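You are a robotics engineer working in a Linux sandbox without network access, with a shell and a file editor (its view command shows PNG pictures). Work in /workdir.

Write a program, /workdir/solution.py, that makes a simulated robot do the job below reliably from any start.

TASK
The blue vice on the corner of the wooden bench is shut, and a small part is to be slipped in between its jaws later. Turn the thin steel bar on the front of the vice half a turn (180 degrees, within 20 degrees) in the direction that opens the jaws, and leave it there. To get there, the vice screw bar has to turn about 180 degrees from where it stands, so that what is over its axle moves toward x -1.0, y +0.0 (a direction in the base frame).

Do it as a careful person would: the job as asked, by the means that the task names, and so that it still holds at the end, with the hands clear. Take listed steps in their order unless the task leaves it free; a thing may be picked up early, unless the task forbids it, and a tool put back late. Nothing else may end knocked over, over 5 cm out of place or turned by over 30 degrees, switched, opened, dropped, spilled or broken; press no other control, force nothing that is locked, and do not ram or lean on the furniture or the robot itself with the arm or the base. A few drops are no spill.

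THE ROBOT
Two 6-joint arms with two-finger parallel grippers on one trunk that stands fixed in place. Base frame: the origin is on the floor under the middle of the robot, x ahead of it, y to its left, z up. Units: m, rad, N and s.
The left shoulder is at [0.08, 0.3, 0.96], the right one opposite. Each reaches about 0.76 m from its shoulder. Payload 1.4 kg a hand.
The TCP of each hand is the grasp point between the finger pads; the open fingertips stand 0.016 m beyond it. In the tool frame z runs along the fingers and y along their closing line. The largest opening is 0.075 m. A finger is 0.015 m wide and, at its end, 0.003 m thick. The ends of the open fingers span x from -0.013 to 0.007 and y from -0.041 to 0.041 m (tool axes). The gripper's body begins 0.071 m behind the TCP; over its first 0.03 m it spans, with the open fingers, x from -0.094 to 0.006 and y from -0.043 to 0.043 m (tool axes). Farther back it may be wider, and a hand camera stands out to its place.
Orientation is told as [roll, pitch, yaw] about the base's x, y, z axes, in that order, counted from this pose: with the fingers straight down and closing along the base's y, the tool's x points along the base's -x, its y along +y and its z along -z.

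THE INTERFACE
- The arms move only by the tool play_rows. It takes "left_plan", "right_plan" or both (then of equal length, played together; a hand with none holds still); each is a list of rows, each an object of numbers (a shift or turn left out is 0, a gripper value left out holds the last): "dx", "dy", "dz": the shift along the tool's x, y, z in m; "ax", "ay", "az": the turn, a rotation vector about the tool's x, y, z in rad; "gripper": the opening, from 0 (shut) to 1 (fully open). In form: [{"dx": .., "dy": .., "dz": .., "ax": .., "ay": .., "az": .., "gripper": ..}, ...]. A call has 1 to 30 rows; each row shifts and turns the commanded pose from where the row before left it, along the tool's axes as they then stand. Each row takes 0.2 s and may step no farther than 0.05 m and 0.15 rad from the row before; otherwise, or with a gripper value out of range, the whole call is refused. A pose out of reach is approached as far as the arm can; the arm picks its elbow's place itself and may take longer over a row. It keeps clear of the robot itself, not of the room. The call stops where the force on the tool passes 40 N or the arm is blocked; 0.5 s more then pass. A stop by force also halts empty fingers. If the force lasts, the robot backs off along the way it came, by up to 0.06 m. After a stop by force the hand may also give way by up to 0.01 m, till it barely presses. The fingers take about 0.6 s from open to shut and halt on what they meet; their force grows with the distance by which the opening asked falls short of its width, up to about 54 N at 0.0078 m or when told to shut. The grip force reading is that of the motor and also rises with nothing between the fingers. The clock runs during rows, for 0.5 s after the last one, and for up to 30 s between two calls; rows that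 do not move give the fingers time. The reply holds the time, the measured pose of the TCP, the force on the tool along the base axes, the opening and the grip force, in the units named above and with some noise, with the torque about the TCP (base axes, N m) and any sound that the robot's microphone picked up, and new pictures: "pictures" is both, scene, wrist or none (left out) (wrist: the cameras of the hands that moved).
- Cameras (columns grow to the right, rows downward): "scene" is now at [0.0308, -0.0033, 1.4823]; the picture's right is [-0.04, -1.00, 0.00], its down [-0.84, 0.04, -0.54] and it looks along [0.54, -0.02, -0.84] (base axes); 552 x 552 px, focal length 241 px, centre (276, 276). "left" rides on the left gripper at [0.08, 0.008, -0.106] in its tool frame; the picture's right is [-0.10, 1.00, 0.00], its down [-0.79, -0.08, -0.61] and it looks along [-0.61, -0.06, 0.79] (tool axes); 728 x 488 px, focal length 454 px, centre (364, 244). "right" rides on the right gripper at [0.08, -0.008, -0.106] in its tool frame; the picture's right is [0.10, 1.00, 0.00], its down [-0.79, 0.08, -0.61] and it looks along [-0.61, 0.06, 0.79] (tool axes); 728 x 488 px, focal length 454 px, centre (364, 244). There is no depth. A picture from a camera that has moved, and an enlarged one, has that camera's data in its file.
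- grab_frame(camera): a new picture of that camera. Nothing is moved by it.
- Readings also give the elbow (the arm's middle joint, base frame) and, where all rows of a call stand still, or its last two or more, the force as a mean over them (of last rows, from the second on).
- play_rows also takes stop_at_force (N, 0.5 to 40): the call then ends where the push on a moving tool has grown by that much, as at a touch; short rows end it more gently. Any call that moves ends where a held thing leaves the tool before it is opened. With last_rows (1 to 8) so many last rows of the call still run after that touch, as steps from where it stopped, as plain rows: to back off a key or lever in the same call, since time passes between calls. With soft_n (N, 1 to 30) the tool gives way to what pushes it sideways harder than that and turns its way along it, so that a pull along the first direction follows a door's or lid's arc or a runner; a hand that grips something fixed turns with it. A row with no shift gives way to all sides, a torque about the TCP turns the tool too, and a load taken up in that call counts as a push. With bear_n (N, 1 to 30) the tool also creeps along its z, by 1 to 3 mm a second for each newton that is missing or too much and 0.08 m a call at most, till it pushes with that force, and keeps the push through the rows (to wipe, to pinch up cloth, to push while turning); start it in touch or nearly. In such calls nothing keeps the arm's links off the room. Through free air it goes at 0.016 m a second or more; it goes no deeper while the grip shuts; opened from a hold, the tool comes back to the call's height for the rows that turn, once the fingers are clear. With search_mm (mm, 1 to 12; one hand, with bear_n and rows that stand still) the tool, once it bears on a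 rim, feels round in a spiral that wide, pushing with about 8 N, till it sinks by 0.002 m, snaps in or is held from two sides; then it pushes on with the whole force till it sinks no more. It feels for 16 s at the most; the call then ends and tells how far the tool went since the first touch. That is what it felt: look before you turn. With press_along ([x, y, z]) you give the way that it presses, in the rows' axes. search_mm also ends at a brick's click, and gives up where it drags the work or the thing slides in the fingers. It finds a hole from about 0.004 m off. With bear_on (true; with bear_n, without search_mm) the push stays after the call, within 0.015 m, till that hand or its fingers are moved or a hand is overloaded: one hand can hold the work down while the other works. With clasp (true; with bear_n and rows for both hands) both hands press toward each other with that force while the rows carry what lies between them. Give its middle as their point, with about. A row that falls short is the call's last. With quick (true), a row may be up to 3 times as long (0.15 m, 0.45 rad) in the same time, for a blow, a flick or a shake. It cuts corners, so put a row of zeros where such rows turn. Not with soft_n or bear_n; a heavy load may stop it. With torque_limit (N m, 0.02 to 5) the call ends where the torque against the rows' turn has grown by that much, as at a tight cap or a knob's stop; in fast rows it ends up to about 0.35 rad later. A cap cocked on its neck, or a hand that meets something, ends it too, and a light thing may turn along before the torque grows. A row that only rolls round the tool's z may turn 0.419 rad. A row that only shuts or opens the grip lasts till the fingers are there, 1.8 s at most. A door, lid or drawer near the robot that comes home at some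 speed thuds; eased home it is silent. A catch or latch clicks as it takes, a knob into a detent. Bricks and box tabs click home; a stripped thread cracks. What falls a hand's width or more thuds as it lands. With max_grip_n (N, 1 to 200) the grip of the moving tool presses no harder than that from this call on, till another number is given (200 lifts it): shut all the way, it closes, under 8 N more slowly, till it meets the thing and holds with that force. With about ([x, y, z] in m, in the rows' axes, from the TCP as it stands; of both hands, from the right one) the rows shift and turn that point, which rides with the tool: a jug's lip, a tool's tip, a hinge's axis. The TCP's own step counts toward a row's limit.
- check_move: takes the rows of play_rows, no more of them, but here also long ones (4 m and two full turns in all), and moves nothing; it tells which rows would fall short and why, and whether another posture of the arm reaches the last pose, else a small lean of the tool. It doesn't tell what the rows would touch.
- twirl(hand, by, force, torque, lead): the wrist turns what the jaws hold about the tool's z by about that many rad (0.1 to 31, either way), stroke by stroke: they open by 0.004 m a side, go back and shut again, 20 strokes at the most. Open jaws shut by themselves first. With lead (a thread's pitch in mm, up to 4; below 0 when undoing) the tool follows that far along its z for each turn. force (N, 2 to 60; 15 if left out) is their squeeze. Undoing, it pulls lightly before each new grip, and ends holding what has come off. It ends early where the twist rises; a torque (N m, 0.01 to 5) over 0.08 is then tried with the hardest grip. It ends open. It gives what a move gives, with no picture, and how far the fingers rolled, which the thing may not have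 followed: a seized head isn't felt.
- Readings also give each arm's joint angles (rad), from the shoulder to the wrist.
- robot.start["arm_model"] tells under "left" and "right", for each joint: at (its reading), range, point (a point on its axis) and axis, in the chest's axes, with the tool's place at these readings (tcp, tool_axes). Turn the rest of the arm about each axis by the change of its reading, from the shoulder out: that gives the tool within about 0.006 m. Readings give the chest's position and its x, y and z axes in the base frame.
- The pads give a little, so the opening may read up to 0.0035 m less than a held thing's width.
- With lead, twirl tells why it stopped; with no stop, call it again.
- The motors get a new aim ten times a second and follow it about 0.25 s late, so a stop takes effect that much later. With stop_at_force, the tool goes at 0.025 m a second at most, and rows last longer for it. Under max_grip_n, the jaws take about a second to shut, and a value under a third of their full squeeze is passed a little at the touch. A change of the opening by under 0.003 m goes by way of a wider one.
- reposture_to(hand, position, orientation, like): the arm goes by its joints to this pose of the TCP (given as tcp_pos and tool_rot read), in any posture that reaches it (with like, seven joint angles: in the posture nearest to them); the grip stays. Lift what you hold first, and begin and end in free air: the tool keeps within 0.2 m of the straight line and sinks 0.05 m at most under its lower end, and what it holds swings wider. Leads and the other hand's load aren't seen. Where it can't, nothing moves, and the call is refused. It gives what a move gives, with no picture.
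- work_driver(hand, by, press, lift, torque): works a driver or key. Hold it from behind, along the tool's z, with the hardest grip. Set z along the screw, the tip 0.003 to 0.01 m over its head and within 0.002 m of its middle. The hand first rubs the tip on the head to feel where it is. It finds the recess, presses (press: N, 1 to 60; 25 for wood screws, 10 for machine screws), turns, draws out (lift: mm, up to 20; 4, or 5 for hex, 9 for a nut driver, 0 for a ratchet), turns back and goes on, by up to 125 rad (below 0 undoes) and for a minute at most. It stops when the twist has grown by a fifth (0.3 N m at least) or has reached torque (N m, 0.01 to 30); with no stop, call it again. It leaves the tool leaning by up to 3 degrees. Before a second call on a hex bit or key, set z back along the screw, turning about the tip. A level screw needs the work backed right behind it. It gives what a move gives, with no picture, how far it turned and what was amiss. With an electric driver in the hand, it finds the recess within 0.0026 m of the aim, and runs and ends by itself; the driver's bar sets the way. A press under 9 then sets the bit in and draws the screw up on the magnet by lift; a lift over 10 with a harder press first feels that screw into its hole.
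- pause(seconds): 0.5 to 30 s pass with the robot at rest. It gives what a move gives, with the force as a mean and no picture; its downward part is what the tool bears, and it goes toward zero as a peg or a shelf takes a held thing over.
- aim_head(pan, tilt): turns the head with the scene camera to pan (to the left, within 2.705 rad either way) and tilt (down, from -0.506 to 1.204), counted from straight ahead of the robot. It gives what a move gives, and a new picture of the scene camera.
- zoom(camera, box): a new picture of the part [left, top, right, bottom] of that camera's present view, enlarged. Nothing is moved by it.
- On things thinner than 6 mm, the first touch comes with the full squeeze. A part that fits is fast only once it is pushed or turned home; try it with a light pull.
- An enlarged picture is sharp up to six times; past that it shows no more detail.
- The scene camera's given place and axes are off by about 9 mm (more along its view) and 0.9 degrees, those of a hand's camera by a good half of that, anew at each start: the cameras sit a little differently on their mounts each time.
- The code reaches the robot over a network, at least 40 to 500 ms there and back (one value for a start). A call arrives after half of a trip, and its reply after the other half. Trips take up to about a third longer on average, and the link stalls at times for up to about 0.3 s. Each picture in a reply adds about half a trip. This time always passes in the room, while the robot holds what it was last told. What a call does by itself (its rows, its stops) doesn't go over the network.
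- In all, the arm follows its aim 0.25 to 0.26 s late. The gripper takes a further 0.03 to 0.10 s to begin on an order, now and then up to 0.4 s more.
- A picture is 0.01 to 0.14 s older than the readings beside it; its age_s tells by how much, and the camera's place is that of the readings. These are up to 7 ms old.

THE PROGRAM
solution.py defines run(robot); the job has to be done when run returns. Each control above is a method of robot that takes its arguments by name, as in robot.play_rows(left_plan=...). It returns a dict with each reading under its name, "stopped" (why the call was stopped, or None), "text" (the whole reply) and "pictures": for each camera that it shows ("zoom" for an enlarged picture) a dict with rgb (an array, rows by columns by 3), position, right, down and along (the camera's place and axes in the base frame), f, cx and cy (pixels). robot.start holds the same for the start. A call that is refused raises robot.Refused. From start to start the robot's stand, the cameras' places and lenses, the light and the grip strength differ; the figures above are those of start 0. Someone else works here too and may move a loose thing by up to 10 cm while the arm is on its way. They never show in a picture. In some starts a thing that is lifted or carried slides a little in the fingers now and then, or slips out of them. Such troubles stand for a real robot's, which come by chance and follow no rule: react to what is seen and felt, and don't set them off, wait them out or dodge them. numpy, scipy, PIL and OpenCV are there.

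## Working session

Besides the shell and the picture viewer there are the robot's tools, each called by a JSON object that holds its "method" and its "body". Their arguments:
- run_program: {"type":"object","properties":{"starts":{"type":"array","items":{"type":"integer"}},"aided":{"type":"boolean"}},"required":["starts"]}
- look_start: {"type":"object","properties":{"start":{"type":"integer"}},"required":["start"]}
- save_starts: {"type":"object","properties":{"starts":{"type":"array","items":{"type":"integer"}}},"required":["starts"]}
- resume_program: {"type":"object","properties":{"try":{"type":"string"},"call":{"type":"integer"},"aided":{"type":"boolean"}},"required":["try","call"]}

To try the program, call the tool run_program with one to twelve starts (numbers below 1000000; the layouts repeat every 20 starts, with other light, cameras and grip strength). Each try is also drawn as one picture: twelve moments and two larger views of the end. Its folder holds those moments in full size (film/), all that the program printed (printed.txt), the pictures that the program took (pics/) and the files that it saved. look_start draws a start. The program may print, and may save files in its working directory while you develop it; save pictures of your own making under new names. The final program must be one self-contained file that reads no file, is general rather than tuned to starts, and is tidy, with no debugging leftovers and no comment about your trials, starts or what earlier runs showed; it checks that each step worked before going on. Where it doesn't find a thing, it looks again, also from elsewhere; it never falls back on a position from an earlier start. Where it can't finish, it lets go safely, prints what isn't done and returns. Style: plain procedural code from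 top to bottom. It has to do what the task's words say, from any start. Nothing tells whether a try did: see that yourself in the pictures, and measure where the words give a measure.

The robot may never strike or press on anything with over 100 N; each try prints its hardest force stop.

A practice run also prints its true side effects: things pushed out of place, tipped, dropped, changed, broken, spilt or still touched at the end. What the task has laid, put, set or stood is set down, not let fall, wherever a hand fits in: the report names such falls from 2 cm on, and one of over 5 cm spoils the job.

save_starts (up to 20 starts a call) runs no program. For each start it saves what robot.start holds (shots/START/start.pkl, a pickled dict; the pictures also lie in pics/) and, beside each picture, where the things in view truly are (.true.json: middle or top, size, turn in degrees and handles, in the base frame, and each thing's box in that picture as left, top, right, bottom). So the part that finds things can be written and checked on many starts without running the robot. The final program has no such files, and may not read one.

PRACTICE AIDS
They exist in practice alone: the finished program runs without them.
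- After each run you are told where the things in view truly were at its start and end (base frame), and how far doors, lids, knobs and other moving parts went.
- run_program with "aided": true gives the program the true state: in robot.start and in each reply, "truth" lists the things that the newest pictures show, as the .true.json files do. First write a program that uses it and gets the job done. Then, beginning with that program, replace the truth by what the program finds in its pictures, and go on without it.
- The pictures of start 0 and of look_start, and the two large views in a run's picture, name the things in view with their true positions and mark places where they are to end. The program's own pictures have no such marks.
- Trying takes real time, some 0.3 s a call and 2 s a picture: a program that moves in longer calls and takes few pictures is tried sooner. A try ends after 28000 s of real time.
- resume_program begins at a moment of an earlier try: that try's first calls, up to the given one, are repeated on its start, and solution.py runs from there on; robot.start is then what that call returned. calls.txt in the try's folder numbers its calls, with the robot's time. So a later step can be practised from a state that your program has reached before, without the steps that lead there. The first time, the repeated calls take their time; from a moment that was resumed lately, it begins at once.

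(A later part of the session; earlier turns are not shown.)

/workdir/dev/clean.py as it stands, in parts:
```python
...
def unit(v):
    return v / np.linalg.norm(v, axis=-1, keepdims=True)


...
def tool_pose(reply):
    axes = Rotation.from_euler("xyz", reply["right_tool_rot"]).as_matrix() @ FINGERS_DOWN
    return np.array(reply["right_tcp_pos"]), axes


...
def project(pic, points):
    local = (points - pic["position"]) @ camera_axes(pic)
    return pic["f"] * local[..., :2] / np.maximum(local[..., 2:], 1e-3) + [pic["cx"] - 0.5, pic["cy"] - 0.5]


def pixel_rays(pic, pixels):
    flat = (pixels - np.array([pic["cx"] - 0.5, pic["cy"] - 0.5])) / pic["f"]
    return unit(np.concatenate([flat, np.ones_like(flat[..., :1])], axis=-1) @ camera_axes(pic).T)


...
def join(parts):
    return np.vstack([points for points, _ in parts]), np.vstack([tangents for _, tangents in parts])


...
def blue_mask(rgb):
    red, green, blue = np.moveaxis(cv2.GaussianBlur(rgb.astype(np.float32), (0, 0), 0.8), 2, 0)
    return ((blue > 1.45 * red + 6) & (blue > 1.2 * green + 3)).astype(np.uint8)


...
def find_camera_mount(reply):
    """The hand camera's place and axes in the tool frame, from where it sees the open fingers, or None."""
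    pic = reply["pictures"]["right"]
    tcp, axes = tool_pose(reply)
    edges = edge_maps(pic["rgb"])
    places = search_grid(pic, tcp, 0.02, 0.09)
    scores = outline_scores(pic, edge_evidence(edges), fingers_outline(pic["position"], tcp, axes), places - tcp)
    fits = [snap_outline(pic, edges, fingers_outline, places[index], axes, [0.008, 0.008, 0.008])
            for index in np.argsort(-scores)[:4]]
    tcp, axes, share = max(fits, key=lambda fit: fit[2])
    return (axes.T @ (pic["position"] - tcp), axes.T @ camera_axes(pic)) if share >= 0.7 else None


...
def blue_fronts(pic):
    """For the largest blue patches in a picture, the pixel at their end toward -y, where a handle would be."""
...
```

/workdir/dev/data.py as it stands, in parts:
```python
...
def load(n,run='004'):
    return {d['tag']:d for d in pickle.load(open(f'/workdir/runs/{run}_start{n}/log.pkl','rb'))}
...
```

View /tmp/m.png

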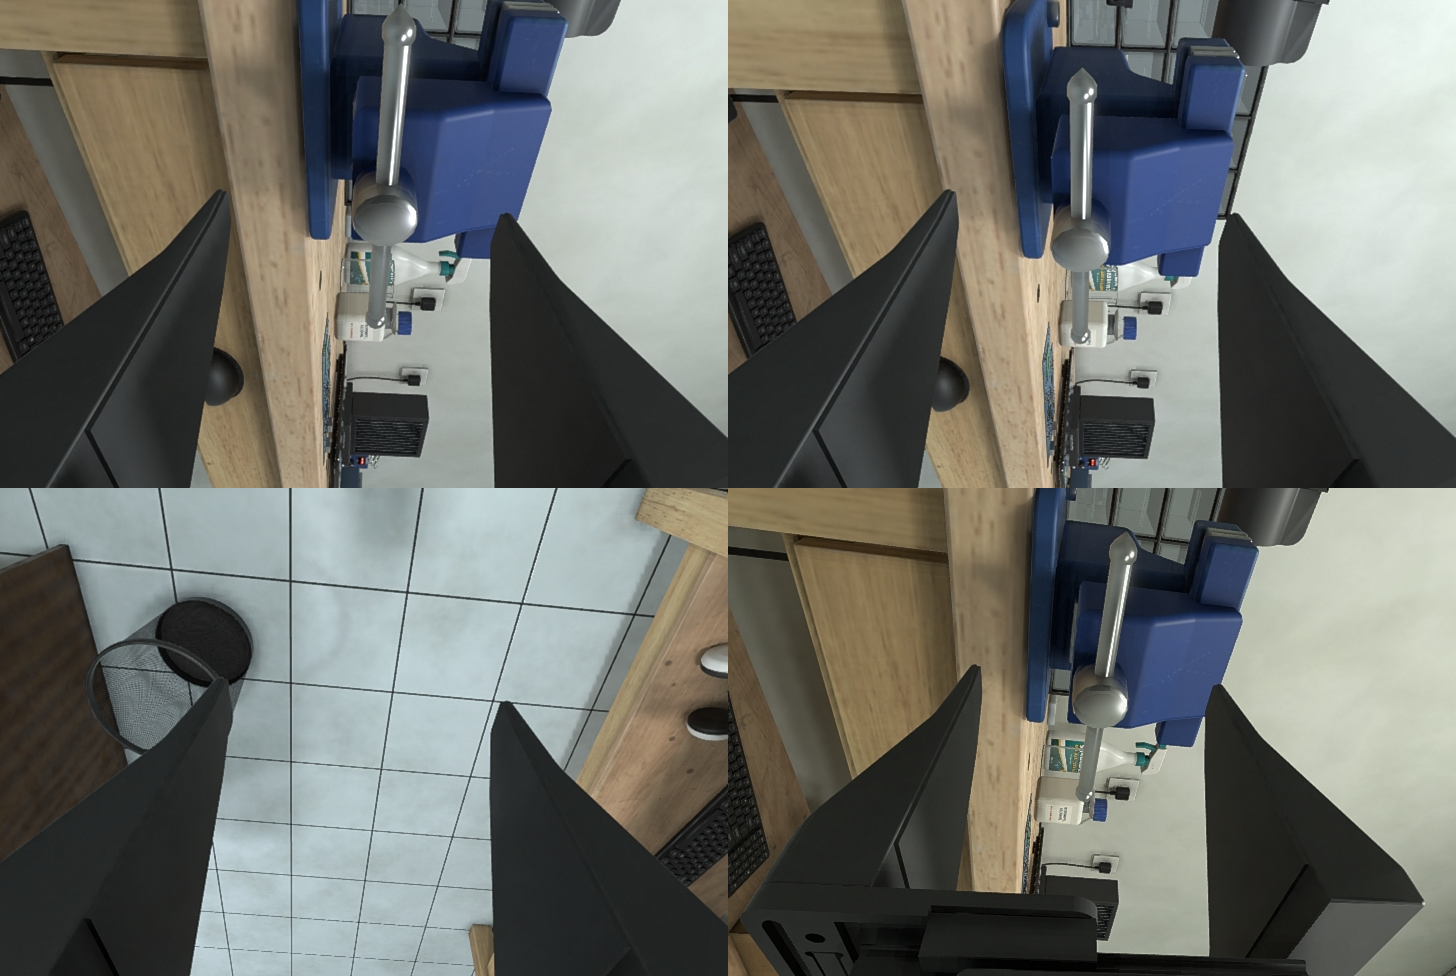

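```bash
cd /workdir && cat > dev/t8.py <<'EOF'
import sys,pickle,glob,os; sys.path.insert(0,'/workdir/dev')
import clean as C, numpy as np, cv2
from scipy.spatial.transform import Rotation
res=[];sn=C.snap_outline
def snap(*a):
    r=sn(*a);res.append(r);return r
C.snap_outline=snap
ns=[int(a) for a in sys.argv[1:]] or sorted(int(os.path.basename(d)) for d in glob.glob('/workdir/shots/*'))
for n in ns:
    s=pickle.load(open(f'/workdir/shots/{n}/start.pkl','rb'));pic=s['pictures']['right']
    tcp,axes=C.tool_pose(s);res.clear();m=C.find_camera_mount(s)
    b=max(res,key=lambda r:r[2])
    print(n,pic['rgb'].shape[:2],'f',pic['f'],'cam',np.round(1000*axes.T@(pic['position']-tcp),1),'along',np.round(axes.T@pic['along'],2),'share %.2f'%b[2],'shift',np.round(1000*axes.T@(b[0]-tcp),1),'turn',np.round(np.degrees(Rotation.from_matrix(axes.T@b[1]).as_rotvec()),1))
EOF
python3 dev/t8.py
```

```text
0 (488, 728) f 453.5 cam [  78.1   -7.9 -105.7] along [-0.61  0.06  0.79] share 0.85 shift [-3.4  2.5  1.2] turn [-0.1 -0.5  0.1]
1 (488, 728) f 453.5 cam [  80.9   -7.4 -105.9] along [-0.61  0.06  0.79] share 0.94 shift [-2.2  2.8  5.1] turn [-0.2 -0.8  0.1]
2 (488, 728) f 453.5 cam [  78.9   -7.9 -105.8] along [-0.61  0.06  0.79] share 0.95 shift [-3.3  7.   2.8] turn [-0.3 -0.6  0.1]
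3 (488, 728) f 453.5 cam [  79.9   -7.1 -106. ] along [-0.61  0.06  0.79] share 0.94 shift [ 2.8  3.  -1.1] turn [ 0.2 -0.7 -0.1]
4 (488, 728) f 453.5 cam [  78.2   -7.3 -105.7] along [-0.61  0.06  0.79] share 0.89 shift [ 3.2 -0.7  5.2] turn [-0.1 -0.6  0.2]
5 (488, 728) f 453.5 cam [  76.9   -7.4 -103.7] along [-0.61  0.06  0.79] share 0.94 shift [-10.6   4.6   9.2] turn [-0.6 -0.8  0.2]
6 (488, 728) f 453.5 cam [  80.    -6.7 -105.6] along [-0.61  0.06  0.79] share 0.93 shift [ 7.3  2.9 -3.9] turn [ 0.  -0.8 -0. ]
7 (488, 728) f 453.5 cam [  78.6   -6.8 -105.5] along [-0.61  0.06  0.79] share 0.94 shift [0.3 2.9 4.1] turn [ 0.4 -0.6 -0.2]
8 (488, 728) f 453.5 cam [  80.    -8.7 -105.7] along [-0.61  0.06  0.79] share 0.92 shift [ 1.8 -2.   4.4] turn [-0.2 -0.7  0.2]
9 (488, 728) f 453.5 cam [  79.9   -6.8 -105.9] along [-0.61  0.06  0.79] share 0.93 shift [ 1.2 -2.9  0.8] turn [ 0.2 -0.6 -0.1]
10 (488, 728) f 453.5 cam [  78.6   -8.6 -105.4] along [-0.61  0.06  0.79] share 0.92 shift [ 2.3 -5.   2.3] turn [ 0.1 -0.8 -0. ]
11 (488, 728) f 453.5 cam [  78.4   -7.5 -105.4] along [-0.61  0.06  0.79] share 0.65 shift [  6.9  -1.  -12.8] turn [ 0.5  0.  -0.4]
12 (488, 728) f 453.5 cam [  80.5   -8.2 -105.6] along [-0.61  0.06  0.79] share 0.92 shift [4.7 6.9 4.3] turn [ 0.1 -0.8 -0.2]
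13 (488, 728) f 453.5 cam [  79.5   -8.9 -105.8] along [-0.61  0.06  0.79] share 0.94 shift [ 5.   4.7 -2.6] turn [ 0.1 -0.7 -0. ]
14 (488, 728) f 453.5 cam [  79.5   -9.  -105.7] along [-0.61  0.06  0.79] share 0.93 shift [-3.1  2.7 -1.8] turn [-0.3 -0.9  0.2]
15 (488, 728) f 453.5 cam [  83.3   -8.1 -103.6] along [-0.61  0.06  0.79] share 0.92 shift [9.7 0.1 7.7] turn [ 0.3 -0.6 -0.3]
16 (488, 728) f 453.5 cam [  80.3   -8.5 -105.4] along [-0.61  0.06  0.79] share 0.93 shift [-1.1  2.1  1.6] turn [ 0.2 -0.8 -0.1]
17 (488, 728) f 453.5 cam [  79.3   -8.5 -105.8] along [-0.61  0.06  0.79] share 0.93 shift [ 2.2 -2.8  1.2] turn [-0.1 -0.4  0.1]
18 (488, 728) f 453.5 cam [  81.2   -7.4 -103.7] along [-0.61  0.06  0.79] share 0.88 shift [  7.2 -10.4   4.4] turn [ 0.1 -0.7  0. ]
19 (488, 728) f 453.5 cam [  78.7   -7.  -105.4] along [-0.61  0.06  0.79] share 0.92 shift [3.8 3.5 5.8] turn [ 0.5 -0.8 -0.4]
```

```bash
cd /workdir && sed -i 's/places = search_grid(pic, tcp, 0.02, 0.09)/places = search_grid(pic, tcp, 0.028, 0.27)/' dev/clean.py && time python3 dev/t8.py 11 5 15 18 0
```

```text
11 (488, 728) f 453.5 cam [  78.4   -7.5 -105.4] along [-0.61  0.06  0.79] share 0.89 shift [  7.8  -0.3 -16.4] turn [-0.  -0.8  0.1]
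5 (488, 728) f 453.5 cam [  76.9   -7.4 -103.7] along [-0.61  0.06  0.79] share 0.95 shift [-10.6   4.6   9.2] turn [-0.6 -0.8  0.2]
15 (488, 728) f 453.5 cam [  83.3   -8.1 -103.6] along [-0.61  0.06  0.79] share 0.93 shift [9.7 0.1 7.7] turn [ 0.3 -0.5 -0.3]
18 (488, 728) f 453.5 cam [  81.2   -7.4 -103.7] along [-0.61  0.06  0.79] share 0.88 shift [  7.2 -10.4   4.4] turn [ 0.1 -0.7  0. ]
0 (488, 728) f 453.5 cam [  78.1   -7.9 -105.7] along [-0.61  0.06  0.79] share 0.85 shift [-3.4  2.5  1.2] turn [-0.1 -0.6  0.1]
real	0m7.180s
user	0m6.696s
sys	0m0.688s
```

{"method": "save_starts", "body": {"starts": [1000,1001,1002,1003,1004,1005,1006,1007,1008,1009,1010,1011,1012,1013,1014,1015,1016,1017,1018,1019]}}

```text
shots/1000: start.pkl, pics/000_scene.true.json, pics/000_right.true.json, pics/000_left.true.json
shots/1001: start.pkl, pics/000_scene.true.json, pics/000_right.true.json, pics/000_left.true.json
shots/1002: start.pkl, pics/000_scene.true.json, pics/000_right.true.json, pics/000_left.true.json
shots/1003: start.pkl, pics/000_scene.true.json, pics/000_right.true.json, pics/000_left.true.json
shots/1004: start.pkl, pics/000_scene.true.json, pics/000_right.true.json, pics/000_left.true.json
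shots/1005: start.pkl, pics/000_scene.true.json, pics/000_right.true.json, pics/000_left.true.json
shots/1006: start.pkl, pics/000_scene.true.json, pics/000_right.true.json, pics/000_left.true.json
shots/1007: start.pkl, pics/000_scene.true.json, pics/000_right.true.json, pics/000_left.true.json
shots/1008: start.pkl, pics/000_scene.true.json, pics/000_right.true.json, pics/000_left.true.json
shots/1009: start.pkl, pics/000_scene.true.json, pics/000_right.true.json, pics/000_left.true.json
shots/1010: start.pkl, pics/000_scene.true.json, pics/000_right.true.json, pics/000_left.true.json
shots/1011: start.pkl, pics/000_scene.true.json, pics/000_right.true.json, pics/000_left.true.json
shots/1012: start.pkl, pics/000_scene.true.json, pics/000_right.true.json, pics/000_left.true.json
shots/1013: start.pkl, pics/000_scene.true.json, pics/000_right.true.json, pics/000_left.true.json
shots/1014: start.pkl, pics/000_scene.true.json, pics/000_right.true.json, pics/000_left.true.json
shots/1015: start.pkl, pics/000_scene.true.json, pics/000_right.true.json, pics/000_left.true.json
shots/1016: start.pkl, pics/000_scene.true.json, pics/000_right.true.json, pics/000_left.true.json
shots/1017: start.pkl, pics/000_scene.true.json, pics/000_right.true.json, pics/000_left.true.json
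shots/1018: start.pkl, pics/000_scene.true.json, pics/000_right.true.json, pics/000_left.true.json
shots/1019: start.pkl, pics/000_scene.true.json, pics/000_right.true.json, pics/000_left.true.json
```

{"method": "save_starts", "body": {"starts": [1020,1021,1022,1023,1024,1025,1026,1027,1028,1029,1030,1031,1032,1033,1034,1035,1036,1037,1038,1039]}}

```text
shots/1020: start.pkl, pics/000_scene.true.json, pics/000_right.true.json, pics/000_left.true.json
shots/1021: start.pkl, pics/000_scene.true.json, pics/000_right.true.json, pics/000_left.true.json
shots/1022: start.pkl, pics/000_scene.true.json, pics/000_right.true.json, pics/000_left.true.json
shots/1023: start.pkl, pics/000_scene.true.json, pics/000_right.true.json, pics/000_left.true.json
shots/1024: start.pkl, pics/000_scene.true.json, pics/000_right.true.json, pics/000_left.true.json
shots/1025: start.pkl, pics/000_scene.true.json, pics/000_right.true.json, pics/000_left.true.json
shots/1026: start.pkl, pics/000_scene.true.json, pics/000_right.true.json, pics/000_left.true.json
shots/1027: start.pkl, pics/000_scene.true.json, pics/000_right.true.json, pics/000_left.true.json
shots/1028: start.pkl, pics/000_scene.true.json, pics/000_right.true.json, pics/000_left.true.json
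shots/1029: start.pkl, pics/000_scene.true.json, pics/000_right.true.json, pics/000_left.true.json
shots/1030: start.pkl, pics/000_scene.true.json, pics/000_right.true.json, pics/000_left.true.json
shots/1031: start.pkl, pics/000_scene.true.json, pics/000_right.true.json, pics/000_left.true.json
shots/1032: start.pkl, pics/000_scene.true.json, pics/000_right.true.json, pics/000_left.true.json
shots/1033: start.pkl, pics/000_scene.true.json, pics/000_right.true.json, pics/000_left.true.json
shots/1034: start.pkl, pics/000_scene.true.json, pics/000_right.true.json, pics/000_left.true.json
shots/1035: start.pkl, pics/000_scene.true.json, pics/000_right.true.json, pics/000_left.true.json
shots/1036: start.pkl, pics/000_scene.true.json, pics/000_right.true.json, pics/000_left.true.json
shots/1037: start.pkl, pics/000_scene.true.json, pics/000_right.true.json, pics/000_left.true.json
shots/1038: start.pkl, pics/000_scene.true.json, pics/000_right.true.json, pics/000_left.true.json
shots/1039: start.pkl, pics/000_scene.true.json, pics/000_right.true.json, pics/000_left.true.json
```

{"method": "save_starts", "body": {"starts": [1040,1041,1042,1043,1044,1045,1046,1047,1048,1049,1050,1051,1052,1053,1054,1055,1056,1057,1058,1059]}}

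```text
shots/1040: start.pkl, pics/000_scene.true.json, pics/000_right.true.json, pics/000_left.true.json
shots/1041: start.pkl, pics/000_scene.true.json, pics/000_right.true.json, pics/000_left.true.json
shots/1042: start.pkl, pics/000_scene.true.json, pics/000_right.true.json, pics/000_left.true.json
shots/1043: start.pkl, pics/000_scene.true.json, pics/000_right.true.json, pics/000_left.true.json
shots/1044: start.pkl, pics/000_scene.true.json, pics/000_right.true.json, pics/000_left.true.json
shots/1045: start.pkl, pics/000_scene.true.json, pics/000_right.true.json, pics/000_left.true.json
shots/1046: start.pkl, pics/000_scene.true.json, pics/000_right.true.json, pics/000_left.true.json
shots/1047: start.pkl, pics/000_scene.true.json, pics/000_right.true.json, pics/000_left.true.json
shots/1048: start.pkl, pics/000_scene.true.json, pics/000_right.true.json, pics/000_left.true.json
shots/1049: start.pkl, pics/000_scene.true.json, pics/000_right.true.json, pics/000_left.true.json
shots/1050: start.pkl, pics/000_scene.true.json, pics/000_right.true.json, pics/000_left.true.json
shots/1051: start.pkl, pics/000_scene.true.json, pics/000_right.true.json, pics/000_left.true.json
shots/1052: start.pkl, pics/000_scene.true.json, pics/000_right.true.json, pics/000_left.true.json
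shots/1053: start.pkl, pics/000_scene.true.json, pics/000_right.true.json, pics/000_left.true.json
shots/1054: start.pkl, pics/000_scene.true.json, pics/000_right.true.json, pics/000_left.true.json
shots/1055: start.pkl, pics/000_scene.true.json, pics/000_right.true.json, pics/000_left.true.json
shots/1056: start.pkl, pics/000_scene.true.json, pics/000_right.true.json, pics/000_left.true.json
shots/1057: start.pkl, pics/000_scene.true.json, pics/000_right.true.json, pics/000_left.true.json
shots/1058: start.pkl, pics/000_scene.true.json, pics/000_right.true.json, pics/000_left.true.json
shots/1059: start.pkl, pics/000_scene.true.json, pics/000_right.true.json, pics/000_left.true.json
```

{"method": "save_starts", "body": {"starts": [1060,1061,1062,1063,1064,1065,1066,1067,1068,1069,1070,1071,1072,1073,1074,1075,1076,1077,1078,1079]}}

```text
shots/1060: start.pkl, pics/000_scene.true.json, pics/000_right.true.json, pics/000_left.true.json
shots/1061: start.pkl, pics/000_scene.true.json, pics/000_right.true.json, pics/000_left.true.json
shots/1062: start.pkl, pics/000_scene.true.json, pics/000_right.true.json, pics/000_left.true.json
shots/1063: start.pkl, pics/000_scene.true.json, pics/000_right.true.json, pics/000_left.true.json
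shots/1064: start.pkl, pics/000_scene.true.json, pics/000_right.true.json, pics/000_left.true.json
shots/1065: start.pkl, pics/000_scene.true.json, pics/000_right.true.json, pics/000_left.true.json
shots/1066: start.pkl, pics/000_scene.true.json, pics/000_right.true.json, pics/000_left.true.json
shots/1067: start.pkl, pics/000_scene.true.json, pics/000_right.true.json, pics/000_left.true.json
shots/1068: start.pkl, pics/000_scene.true.json, pics/000_right.true.json, pics/000_left.true.json
shots/1069: start.pkl, pics/000_scene.true.json, pics/000_right.true.json, pics/000_left.true.json
shots/1070: start.pkl, pics/000_scene.true.json, pics/000_right.true.json, pics/000_left.true.json
shots/1071: start.pkl, pics/000_scene.true.json, pics/000_right.true.json, pics/000_left.true.json
shots/1072: start.pkl, pics/000_scene.true.json, pics/000_right.true.json, pics/000_left.true.json
shots/1073: start.pkl, pics/000_scene.true.json, pics/000_right.true.json, pics/000_left.true.json
shots/1074: start.pkl, pics/000_scene.true.json, pics/000_right.true.json, pics/000_left.true.json
shots/1075: start.pkl, pics/000_scene.true.json, pics/000_right.true.json, pics/000_left.true.json
shots/1076: start.pkl, pics/000_scene.true.json, pics/000_right.true.json, pics/000_left.true.json
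shots/1077: start.pkl, pics/000_scene.true.json, pics/000_right.true.json, pics/000_left.true.json
shots/1078: start.pkl, pics/000_scene.true.json, pics/000_right.true.json, pics/000_left.true.json
shots/1079: start.pkl, pics/000_scene.true.json, pics/000_right.true.json, pics/000_left.true.json
```

{"method": "save_starts", "body": {"starts": [1080,1081,1082,1083,1084,1085,1086,1087,1088,1089,1090,1091,1092,1093,1094,1095,1096,1097,1098,1099]}}

```text
shots/1080: start.pkl, pics/000_scene.true.json, pics/000_right.true.json, pics/000_left.true.json
shots/1081: start.pkl, pics/000_scene.true.json, pics/000_right.true.json, pics/000_left.true.json
shots/1082: start.pkl, pics/000_scene.true.json, pics/000_right.true.json, pics/000_left.true.json
shots/1083: start.pkl, pics/000_scene.true.json, pics/000_right.true.json, pics/000_left.true.json
shots/1084: start.pkl, pics/000_scene.true.json, pics/000_right.true.json, pics/000_left.true.json
shots/1085: start.pkl, pics/000_scene.true.json, pics/000_right.true.json, pics/000_left.true.json
shots/1086: start.pkl, pics/000_scene.true.json, pics/000_right.true.json, pics/000_left.true.json
shots/1087: start.pkl, pics/000_scene.true.json, pics/000_right.true.json, pics/000_left.true.json
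shots/1088: start.pkl, pics/000_scene.true.json, pics/000_right.true.json, pics/000_left.true.json
shots/1089: start.pkl, pics/000_scene.true.json, pics/000_right.true.json, pics/000_left.true.json
shots/1090: start.pkl, pics/000_scene.true.json, pics/000_right.true.json, pics/000_left.true.json
shots/1091: start.pkl, pics/000_scene.true.json, pics/000_right.true.json, pics/000_left.true.json
shots/1092: start.pkl, pics/000_scene.true.json, pics/000_right.true.json, pics/000_left.true.json
shots/1093: start.pkl, pics/000_scene.true.json, pics/000_right.true.json, pics/000_left.true.json
shots/1094: start.pkl, pics/000_scene.true.json, pics/000_right.true.json, pics/000_left.true.json
shots/1095: start.pkl, pics/000_scene.true.json, pics/000_right.true.json, pics/000_left.true.json
shots/1096: start.pkl, pics/000_scene.true.json, pics/000_right.true.json, pics/000_left.true.json
shots/1097: start.pkl, pics/000_scene.true.json, pics/000_right.true.json, pics/000_left.true.json
shots/1098: start.pkl, pics/000_scene.true.json, pics/000_right.true.json, pics/000_left.true.json
shots/1099: start.pkl, pics/000_scene.true.json, pics/000_right.true.json, pics/000_left.true.json
```

{"method": "save_starts", "body": {"starts": [1100,1101,1102,1103,1104,1105,1106,1107,1108,1109,1110,1111,1112,1113,1114,1115,1116,1117,1118,1119]}}

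```text
shots/1100: start.pkl, pics/000_scene.true.json, pics/000_right.true.json, pics/000_left.true.json
shots/1101: start.pkl, pics/000_scene.true.json, pics/000_right.true.json, pics/000_left.true.json
shots/1102: start.pkl, pics/000_scene.true.json, pics/000_right.true.json, pics/000_left.true.json
shots/1103: start.pkl, pics/000_scene.true.json, pics/000_right.true.json, pics/000_left.true.json
shots/1104: start.pkl, pics/000_scene.true.json, pics/000_right.true.json, pics/000_left.true.json
shots/1105: start.pkl, pics/000_scene.true.json, pics/000_right.true.json, pics/000_left.true.json
shots/1106: start.pkl, pics/000_scene.true.json, pics/000_right.true.json, pics/000_left.true.json
shots/1107: start.pkl, pics/000_scene.true.json, pics/000_right.true.json, pics/000_left.true.json
shots/1108: start.pkl, pics/000_scene.true.json, pics/000_right.true.json, pics/000_left.true.json
shots/1109: start.pkl, pics/000_scene.true.json, pics/000_right.true.json, pics/000_left.true.json
shots/1110: start.pkl, pics/000_scene.true.json, pics/000_right.true.json, pics/000_left.true.json
shots/1111: start.pkl, pics/000_scene.true.json, pics/000_right.true.json, pics/000_left.true.json
shots/1112: start.pkl, pics/000_scene.true.json, pics/000_right.true.json, pics/000_left.true.json
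shots/1113: start.pkl, pics/000_scene.true.json, pics/000_right.true.json, pics/000_left.true.json
shots/1114: start.pkl, pics/000_scene.true.json, pics/000_right.true.json, pics/000_left.true.json
shots/1115: start.pkl, pics/000_scene.true.json, pics/000_right.true.json, pics/000_left.true.json
shots/1116: start.pkl, pics/000_scene.true.json, pics/000_right.true.json, pics/000_left.true.json
shots/1117: start.pkl, pics/000_scene.true.json, pics/000_right.true.json, pics/000_left.true.json
shots/1118: start.pkl, pics/000_scene.true.json, pics/000_right.true.json, pics/000_left.true.json
shots/1119: start.pkl, pics/000_scene.true.json, pics/000_right.true.json, pics/000_left.true.json
```

{"method": "save_starts", "body": {"starts": [1120,1121,1122,1123,1124,1125,1126,1127,1128,1129,1130,1131,1132,1133,1134,1135,1136,1137,1138,1139]}}

```text
shots/1120: start.pkl, pics/000_scene.true.json, pics/000_right.true.json, pics/000_left.true.json
shots/1121: start.pkl, pics/000_scene.true.json, pics/000_right.true.json, pics/000_left.true.json
shots/1122: start.pkl, pics/000_scene.true.json, pics/000_right.true.json, pics/000_left.true.json
shots/1123: start.pkl, pics/000_scene.true.json, pics/000_right.true.json, pics/000_left.true.json
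shots/1124: start.pkl, pics/000_scene.true.json, pics/000_right.true.json, pics/000_left.true.json
shots/1125: start.pkl, pics/000_scene.true.json, pics/000_right.true.json, pics/000_left.true.json
shots/1126: start.pkl, pics/000_scene.true.json, pics/000_right.true.json, pics/000_left.true.json
shots/1127: start.pkl, pics/000_scene.true.json, pics/000_right.true.json, pics/000_left.true.json
shots/1128: start.pkl, pics/000_scene.true.json, pics/000_right.true.json, pics/000_left.true.json
shots/1129: start.pkl, pics/000_scene.true.json, pics/000_right.true.json, pics/000_left.true.json
shots/1130: start.pkl, pics/000_scene.true.json, pics/000_right.true.json, pics/000_left.true.json
shots/1131: start.pkl, pics/000_scene.true.json, pics/000_right.true.json, pics/000_left.true.json
shots/1132: start.pkl, pics/000_scene.true.json, pics/000_right.true.json, pics/000_left.true.json
shots/1133: start.pkl, pics/000_scene.true.json, pics/000_right.true.json, pics/000_left.true.json
shots/1134: start.pkl, pics/000_scene.true.json, pics/000_right.true.json, pics/000_left.true.json
shots/1135: start.pkl, pics/000_scene.true.json, pics/000_right.true.json, pics/000_left.true.json
shots/1136: start.pkl, pics/000_scene.true.json, pics/000_right.true.json, pics/000_left.true.json
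shots/1137: start.pkl, pics/000_scene.true.json, pics/000_right.true.json, pics/000_left.true.json
shots/1138: start.pkl, pics/000_scene.true.json, pics/000_right.true.json, pics/000_left.true.json
shots/1139: start.pkl, pics/000_scene.true.json, pics/000_right.true.json, pics/000_left.true.json
```

{"method": "save_starts", "body": {"starts": [1140,1141,1142,1143,1144,1145,1146,1147,1148,1149,1150,1151,1152,1153,1154,1155,1156,1157,1158,1159]}}

```text
shots/1140: start.pkl, pics/000_scene.true.json, pics/000_right.true.json, pics/000_left.true.json
shots/1141: start.pkl, pics/000_scene.true.json, pics/000_right.true.json, pics/000_left.true.json
shots/1142: start.pkl, pics/000_scene.true.json, pics/000_right.true.json, pics/000_left.true.json
shots/1143: start.pkl, pics/000_scene.true.json, pics/000_right.true.json, pics/000_left.true.json
shots/1144: start.pkl, pics/000_scene.true.json, pics/000_right.true.json, pics/000_left.true.json
shots/1145: start.pkl, pics/000_scene.true.json, pics/000_right.true.json, pics/000_left.true.json
shots/1146: start.pkl, pics/000_scene.true.json, pics/000_right.true.json, pics/000_left.true.json
shots/1147: start.pkl, pics/000_scene.true.json, pics/000_right.true.json, pics/000_left.true.json
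shots/1148: start.pkl, pics/000_scene.true.json, pics/000_right.true.json, pics/000_left.true.json
shots/1149: start.pkl, pics/000_scene.true.json, pics/000_right.true.json, pics/000_left.true.json
shots/1150: start.pkl, pics/000_scene.true.json, pics/000_right.true.json, pics/000_left.true.json
shots/1151: start.pkl, pics/000_scene.true.json, pics/000_right.true.json, pics/000_left.true.json
shots/1152: start.pkl, pics/000_scene.true.json, pics/000_right.true.json, pics/000_left.true.json
shots/1153: start.pkl, pics/000_scene.true.json, pics/000_right.true.json, pics/000_left.true.json
shots/1154: start.pkl, pics/000_scene.true.json, pics/000_right.true.json, pics/000_left.true.json
shots/1155: start.pkl, pics/000_scene.true.json, pics/000_right.true.json, pics/000_left.true.json
shots/1156: start.pkl, pics/000_scene.true.json, pics/000_right.true.json, pics/000_left.true.json
shots/1157: start.pkl, pics/000_scene.true.json, pics/000_right.true.json, pics/000_left.true.json
shots/1158: start.pkl, pics/000_scene.true.json, pics/000_right.true.json, pics/000_left.true.json
shots/1159: start.pkl, pics/000_scene.true.json, pics/000_right.true.json, pics/000_left.true.json
```

```bash
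cd /workdir && nproc && cat > dev/t9.py <<'EOF'
import os; os.environ['OMP_NUM_THREADS']='1'; os.environ['OPENBLAS_NUM_THREADS']='1'
import sys,pickle,glob,json; sys.path.insert(0,'/workdir/dev')
import clean as C, numpy as np, cv2
cv2.setNumThreads(1)
from multiprocessing import Pool
res=[];sn=C.snap_outline
def snap(*a):
    r=sn(*a);res.append(r);return r
C.snap_outline=snap
def one(n):
    s=pickle.load(open(f'/workdir/shots/{n}/start.pkl','rb'));pic=s['pictures']['right']
    tcp,axes=C.tool_pose(s);res.clear();m=C.find_camera_mount(s)
    b=max(res,key=lambda r:r[2]); sight=C.unit(tcp-pic['position']); d=b[0]-tcp
    sc=s['pictures']['scene']
    bar=[t for t in json.load(open(f'/workdir/shots/{n}/pics/000_scene.true.json'))['things'] if t['name']=='vice screw bar']
    f=C.blue_fronts(sc); 
    if bar:
        c=np.array(bar[0]['centre']); box=bar[0]['box']
        mid=np.array([(box[0]+box[2])/2,(box[1]+box[3])/2])
        errs=[]
        for p in f:
            g=sc['position']+0.76*C.pixel_rays(sc,p)-[0,C.HUB_BACK,0]
            errs.append(np.linalg.norm(C.project(sc,g)-mid)/sc['f']*760)
    else: c=None;errs=[]
    mask=C.blue_mask(sc['rgb'])
    return dict(n=n,share=b[2],depth=1000*d@sight,side=1000*np.linalg.norm(d-d@sight*sight),errs=errs,c=c,blue=int(mask.sum()),f=(pic['f'],sc['f']),bright=(pic['rgb'].mean(),sc['rgb'].mean()),cast=sc['rgb'].reshape(-1,3).mean(0),scpos=sc['position'])
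if __name__=='__main__':
    ns=sorted(int(os.path.basename(d)) for d in glob.glob('/workdir/shots/*'))
    R=Pool(int(os.cpu_count())).map(one,ns); pickle.dump(R,open('/workdir/dev/t9.pkl','wb'))
    def top(key,k=8,fmt='%.2f'):
        a=sorted((key(r),r['n']) for r in R); return ' '.join(('%d:'+fmt)%(n,v) for v,n in a[:k])+' ... '+' '.join(('%d:'+fmt)%(n,v) for v,n in a[-k:])
    print(len(R))
    print('share',top(lambda r:r['share']))
    print('depth',top(lambda r:r['depth'],6,'%.0f'))
    print('side',top(lambda r:r['side'],6,'%.0f'))
    print('head err',top(lambda r:min(r['errs'] or [999]),6,'%.0f'))
    print('head first err',top(lambda r:(r['errs'] or [999])[0],6,'%.0f'))
    print('blue',top(lambda r:r['blue'],6,'%d'))
    print('bright w',top(lambda r:r['bright'][0],5,'%d')); print('bright s',top(lambda r:r['bright'][1],5,'%d'))
    print('cast',top(lambda r:r['cast'][2]/r['cast'][0],5))
    print('f',set(r['f'] for r in R)); print(set(tuple(np.round(r['c'],3)) for r in R if r['c'] is not None))
EOF
time python3 dev/t9.py
```

```text
2
180
share 1100:0.84 1008:0.85 0:0.85 1040:0.85 1157:0.85 1020:0.86 1080:0.87 1091:0.88 ... 1062:0.95 1130:0.95 5:0.95 1087:0.95 2:0.95 1041:0.95 1016:0.95 1090:0.95
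depth 1094:-20 11:-18 1000:-17 1135:-16 1027:-15 1136:-15 ... 1073:10 1090:10 1145:11 1097:12 5:14 1107:18
side 1147:1 1040:1 1148:1 1060:1 1022:1 1077:1 ... 12:9 1106:10 1157:10 1045:11 15:12 18:13
head err 1000:4 1059:5 1134:5 1077:5 1027:5 1159:5 ... 1072:14 1101:14 1013:15 1138:16 1006:16 1031:16
head first err 1000:4 1059:5 1134:5 1077:5 1027:5 1159:5 ... 1072:14 1101:14 1013:15 1138:16 1006:16 1031:16
blue 1138:1754 1100:1872 1116:1921 16:1936 8:1954 1040:1954 ... 1090:5144 1030:5249 1107:5295 1077:5315 1106:5447 1073:6154
bright w 1003:73 1001:75 1122:77 1110:78 1095:80 ... 1113:131 1038:131 1047:131 1051:140 1007:142
bright s 1047:65 1050:83 1110:89 1088:90 1156:90 ... 1096:142 7:143 1108:143 1112:149 1013:157
cast 1072:0.80 1070:0.82 1099:0.84 1138:0.84 1148:0.85 ... 1110:1.11 1061:1.11 1000:1.11 1128:1.13 1090:1.18
f {(453.5, 235.7), (453.5, 229.3), (453.5, 264.0), (453.5, 258.6), (453.5, 279.4), (453.5, 273.5), (453.5, 218.0), (453.5, 253.7), (453.5, 247.8), (453.5, 262.2), (453.5, 229.4), (453.5, 286.8), (453.5, 231.8), (453.5, 260.1), (453.5, 211.5), (453.5, 281.4), (453.5, 240.8), (453.5, 220.0), (453.5, 255.2), (453.5, 284.0), (453.5, 284.5), (453.5, 239.1), (453.5, 264.2), (453.5, 222.4), (453.5, 206.8), (453.5, 241.0), (453.5, 231.9), (453.5, 285.2), (453.5, 224.3), (453.5, 239.2), (453.5, 283.9), (453.5, 252.9), (453.5, 232.6), (453.5, 232.1), (453.5, 206.4), (453.5, 215.9), (453.5, 234.0), (453.5, 263.3), (453.5, 263.8), (453.5, 208.3), (453.5, 281.8), (453.5, 232.7), (453.5, 226.8), (453.5, 241.7), (453.5, 276.9), (453.5, 235.3), (453.5, 208.9), (453.5, 256.3), (453.5, 207.2), (453.5, 236.5), (453.5, 271.7), (453.5, 265.3), (453.5, 216.7), (453.5, 238.9), (453.5, 218.1), (453.5, 278.4), (453.5, 272.5), (453.5, 236.1), (453.5, 249.3), (453.5, 238.5), (453.5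, 273.2), (453.5, 267.8), (453.5, 282.2), (453.5, 227.2), (453.5, 256.0), (453.5, 220.1), (453.5, 280.4), (453.5, 229.1), (453.5, 242.8), (453.5, 222.0), (453.5, 211.2), (453.5, 205.8), (453.5, 275.7), (453.5, 249.5), (453.5, 278.8), (453.5, 229.2), (453.5, 233.9), (453.5, 233.4), (453.5, 258.5), (453.5, 213.1), (453.5, 213.6), (453.5, 222.6), (453.5, 282.9), (453.5, 244.3), (453.5, 224.0), (453.5, 224.5), (453.5, 268.7), (453.5, 207.8), (453.5, 242.0), (453.5, 216.8), (453.5, 286.2), (453.5, 266.9), (453.5, 235.4), (453.5, 235.9), (453.5, 244.4), (453.5, 242.6), (453.5, 261.7), (453.5, 270.7), (453.5, 209.3), (453.5, 279.7), (453.5, 259.4), (453.5, 228.9), (453.5, 228.4), (453.5, 217.6), (453.5, 217.1), (453.5, 255.4), (453.5, 259.1), (453.5, 219.0), (453.5, 254.2), (453.5, 254.7), (453.5, 248.3), (453.5, 228.0), (453.5, 228.5), (453.5, 237.0), (453.5, 266.3), (453.5, 219.1), (453.5, 219.6), (453.5, 248.9), (453.5, 228.6), (453.5, 261.1), (453.5, 261.6), (453.5, 221.5), (453.5, 250.3), (453.5, 250.8), (453.5, 279.1), (453.5, 279.6), (453.5, 265.2), (453.5, 210.7), (453.5, 239.0), (453.5, 274.2), (453.5, 274.7), (453.5, 219.2), (453.5, 214.9), (453.5, 223.4), (453.5, 223.9), (453.5, 232.9), (453.5, 212.1), (453.5, 221.1), (453.5, 225.8), (453.5, 260.5), (453.5, 269.5), (453.5, 263.1), (453.5, 214.5), (453.5, 284.4), (453.5, 278.5), (453.5, 272.6), (453.5, 272.1), (453.5, 207.9), (453.5, 207.4), (453.5, 232.5), (453.5, 251.1), (453.5, 276.7), (453.5, 218.3), (453.5, 282.8), (453.5, 207.5), (453.5, 207.0), (453.5, 265.1), (453.5, 209.4), (453.5, 244.6), (453.5, 253.1), (453.5, 253.6), (453.5, 227.4), (453.5, 207.1), (453.5, 211.8), (453.5, 226.2)}
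{(np.float64(0.53), np.float64(0.05), np.float64(0.926)), (np.float64(0.48), np.float64(0.15), np.float64(0.926)), (np.float64(0.43), np.float64(0.1), np.float64(0.926)), (np.float64(0.48), np.float64(0.1), np.float64(0.926))}
real	1m46.174s
user	3m14.613s
sys	0m7.412s
```

```bash
cd /workdir && cat > dev/t10.py <<'EOF'
import sys,pickle,glob,json,os; sys.path.insert(0,'/workdir/dev')
import clean as C, numpy as np
rows=[]
for n in sorted(int(os.path.basename(d)) for d in glob.glob('/workdir/shots/*')):
    s=pickle.load(open(f'/workdir/shots/{n}/start.pkl','rb'));sc=s['pictures']['scene']
    bar=[t for t in json.load(open(f'/workdir/shots/{n}/pics/000_scene.true.json'))['things'] if t['name']=='vice screw bar'][0]
    c=np.array(bar['centre']);box=bar['box'];mid=np.array([(box[0]+box[2])/2,(box[1]+box[3])/2])
    e=sc['position']+np.linalg.norm(c-sc['position'])*C.pixel_rays(sc,mid)-c
    rows.append((n,*(1000*e),np.linalg.norm(c-sc['position']),*s['right_tcp_pos'],*s['left_tcp_pos']))
a=np.array(rows)
print('mean',a[:,1:4].mean(0).round(1),'sd',a[:,1:4].std(0).round(1),'dist',a[:,4].min().round(3),a[:,4].max().round(3))
for k,name in ((1,'x'),(2,'y'),(3,'z')):
    o=np.argsort(a[:,k]);print(name,[(int(a[i,0]),int(a[i,k])) for i in np.r_[o[:4],o[-4:]]])
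print('tcp range',a[:,5:].min(0).round(3),a[:,5:].max(0).round(3))
EOF
python3 dev/t10.py; python3 dev/mkdebug.py
```

```text
mean [-3.9 -0.9 -3. ] sd [7.6 8.4 6. ] dist 0.689 0.761
x [(1067, -25), (1029, -19), (1112, -19), (1032, -18), (1044, 10), (1087, 12), (1089, 14), (1102, 16)]
y [(1121, -24), (8, -23), (1031, -19), (1026, -18), (1030, 18), (1112, 18), (1127, 18), (9, 22)]
z [(1067, -19), (1135, -16), (1029, -16), (1032, -15), (1048, 10), (1043, 10), (1102, 10), (1089, 13)]
tcp range [ 0.393 -0.303  0.884  0.236  0.297  0.884] [ 0.4   -0.298  0.886  0.31   0.464  1.035]
```

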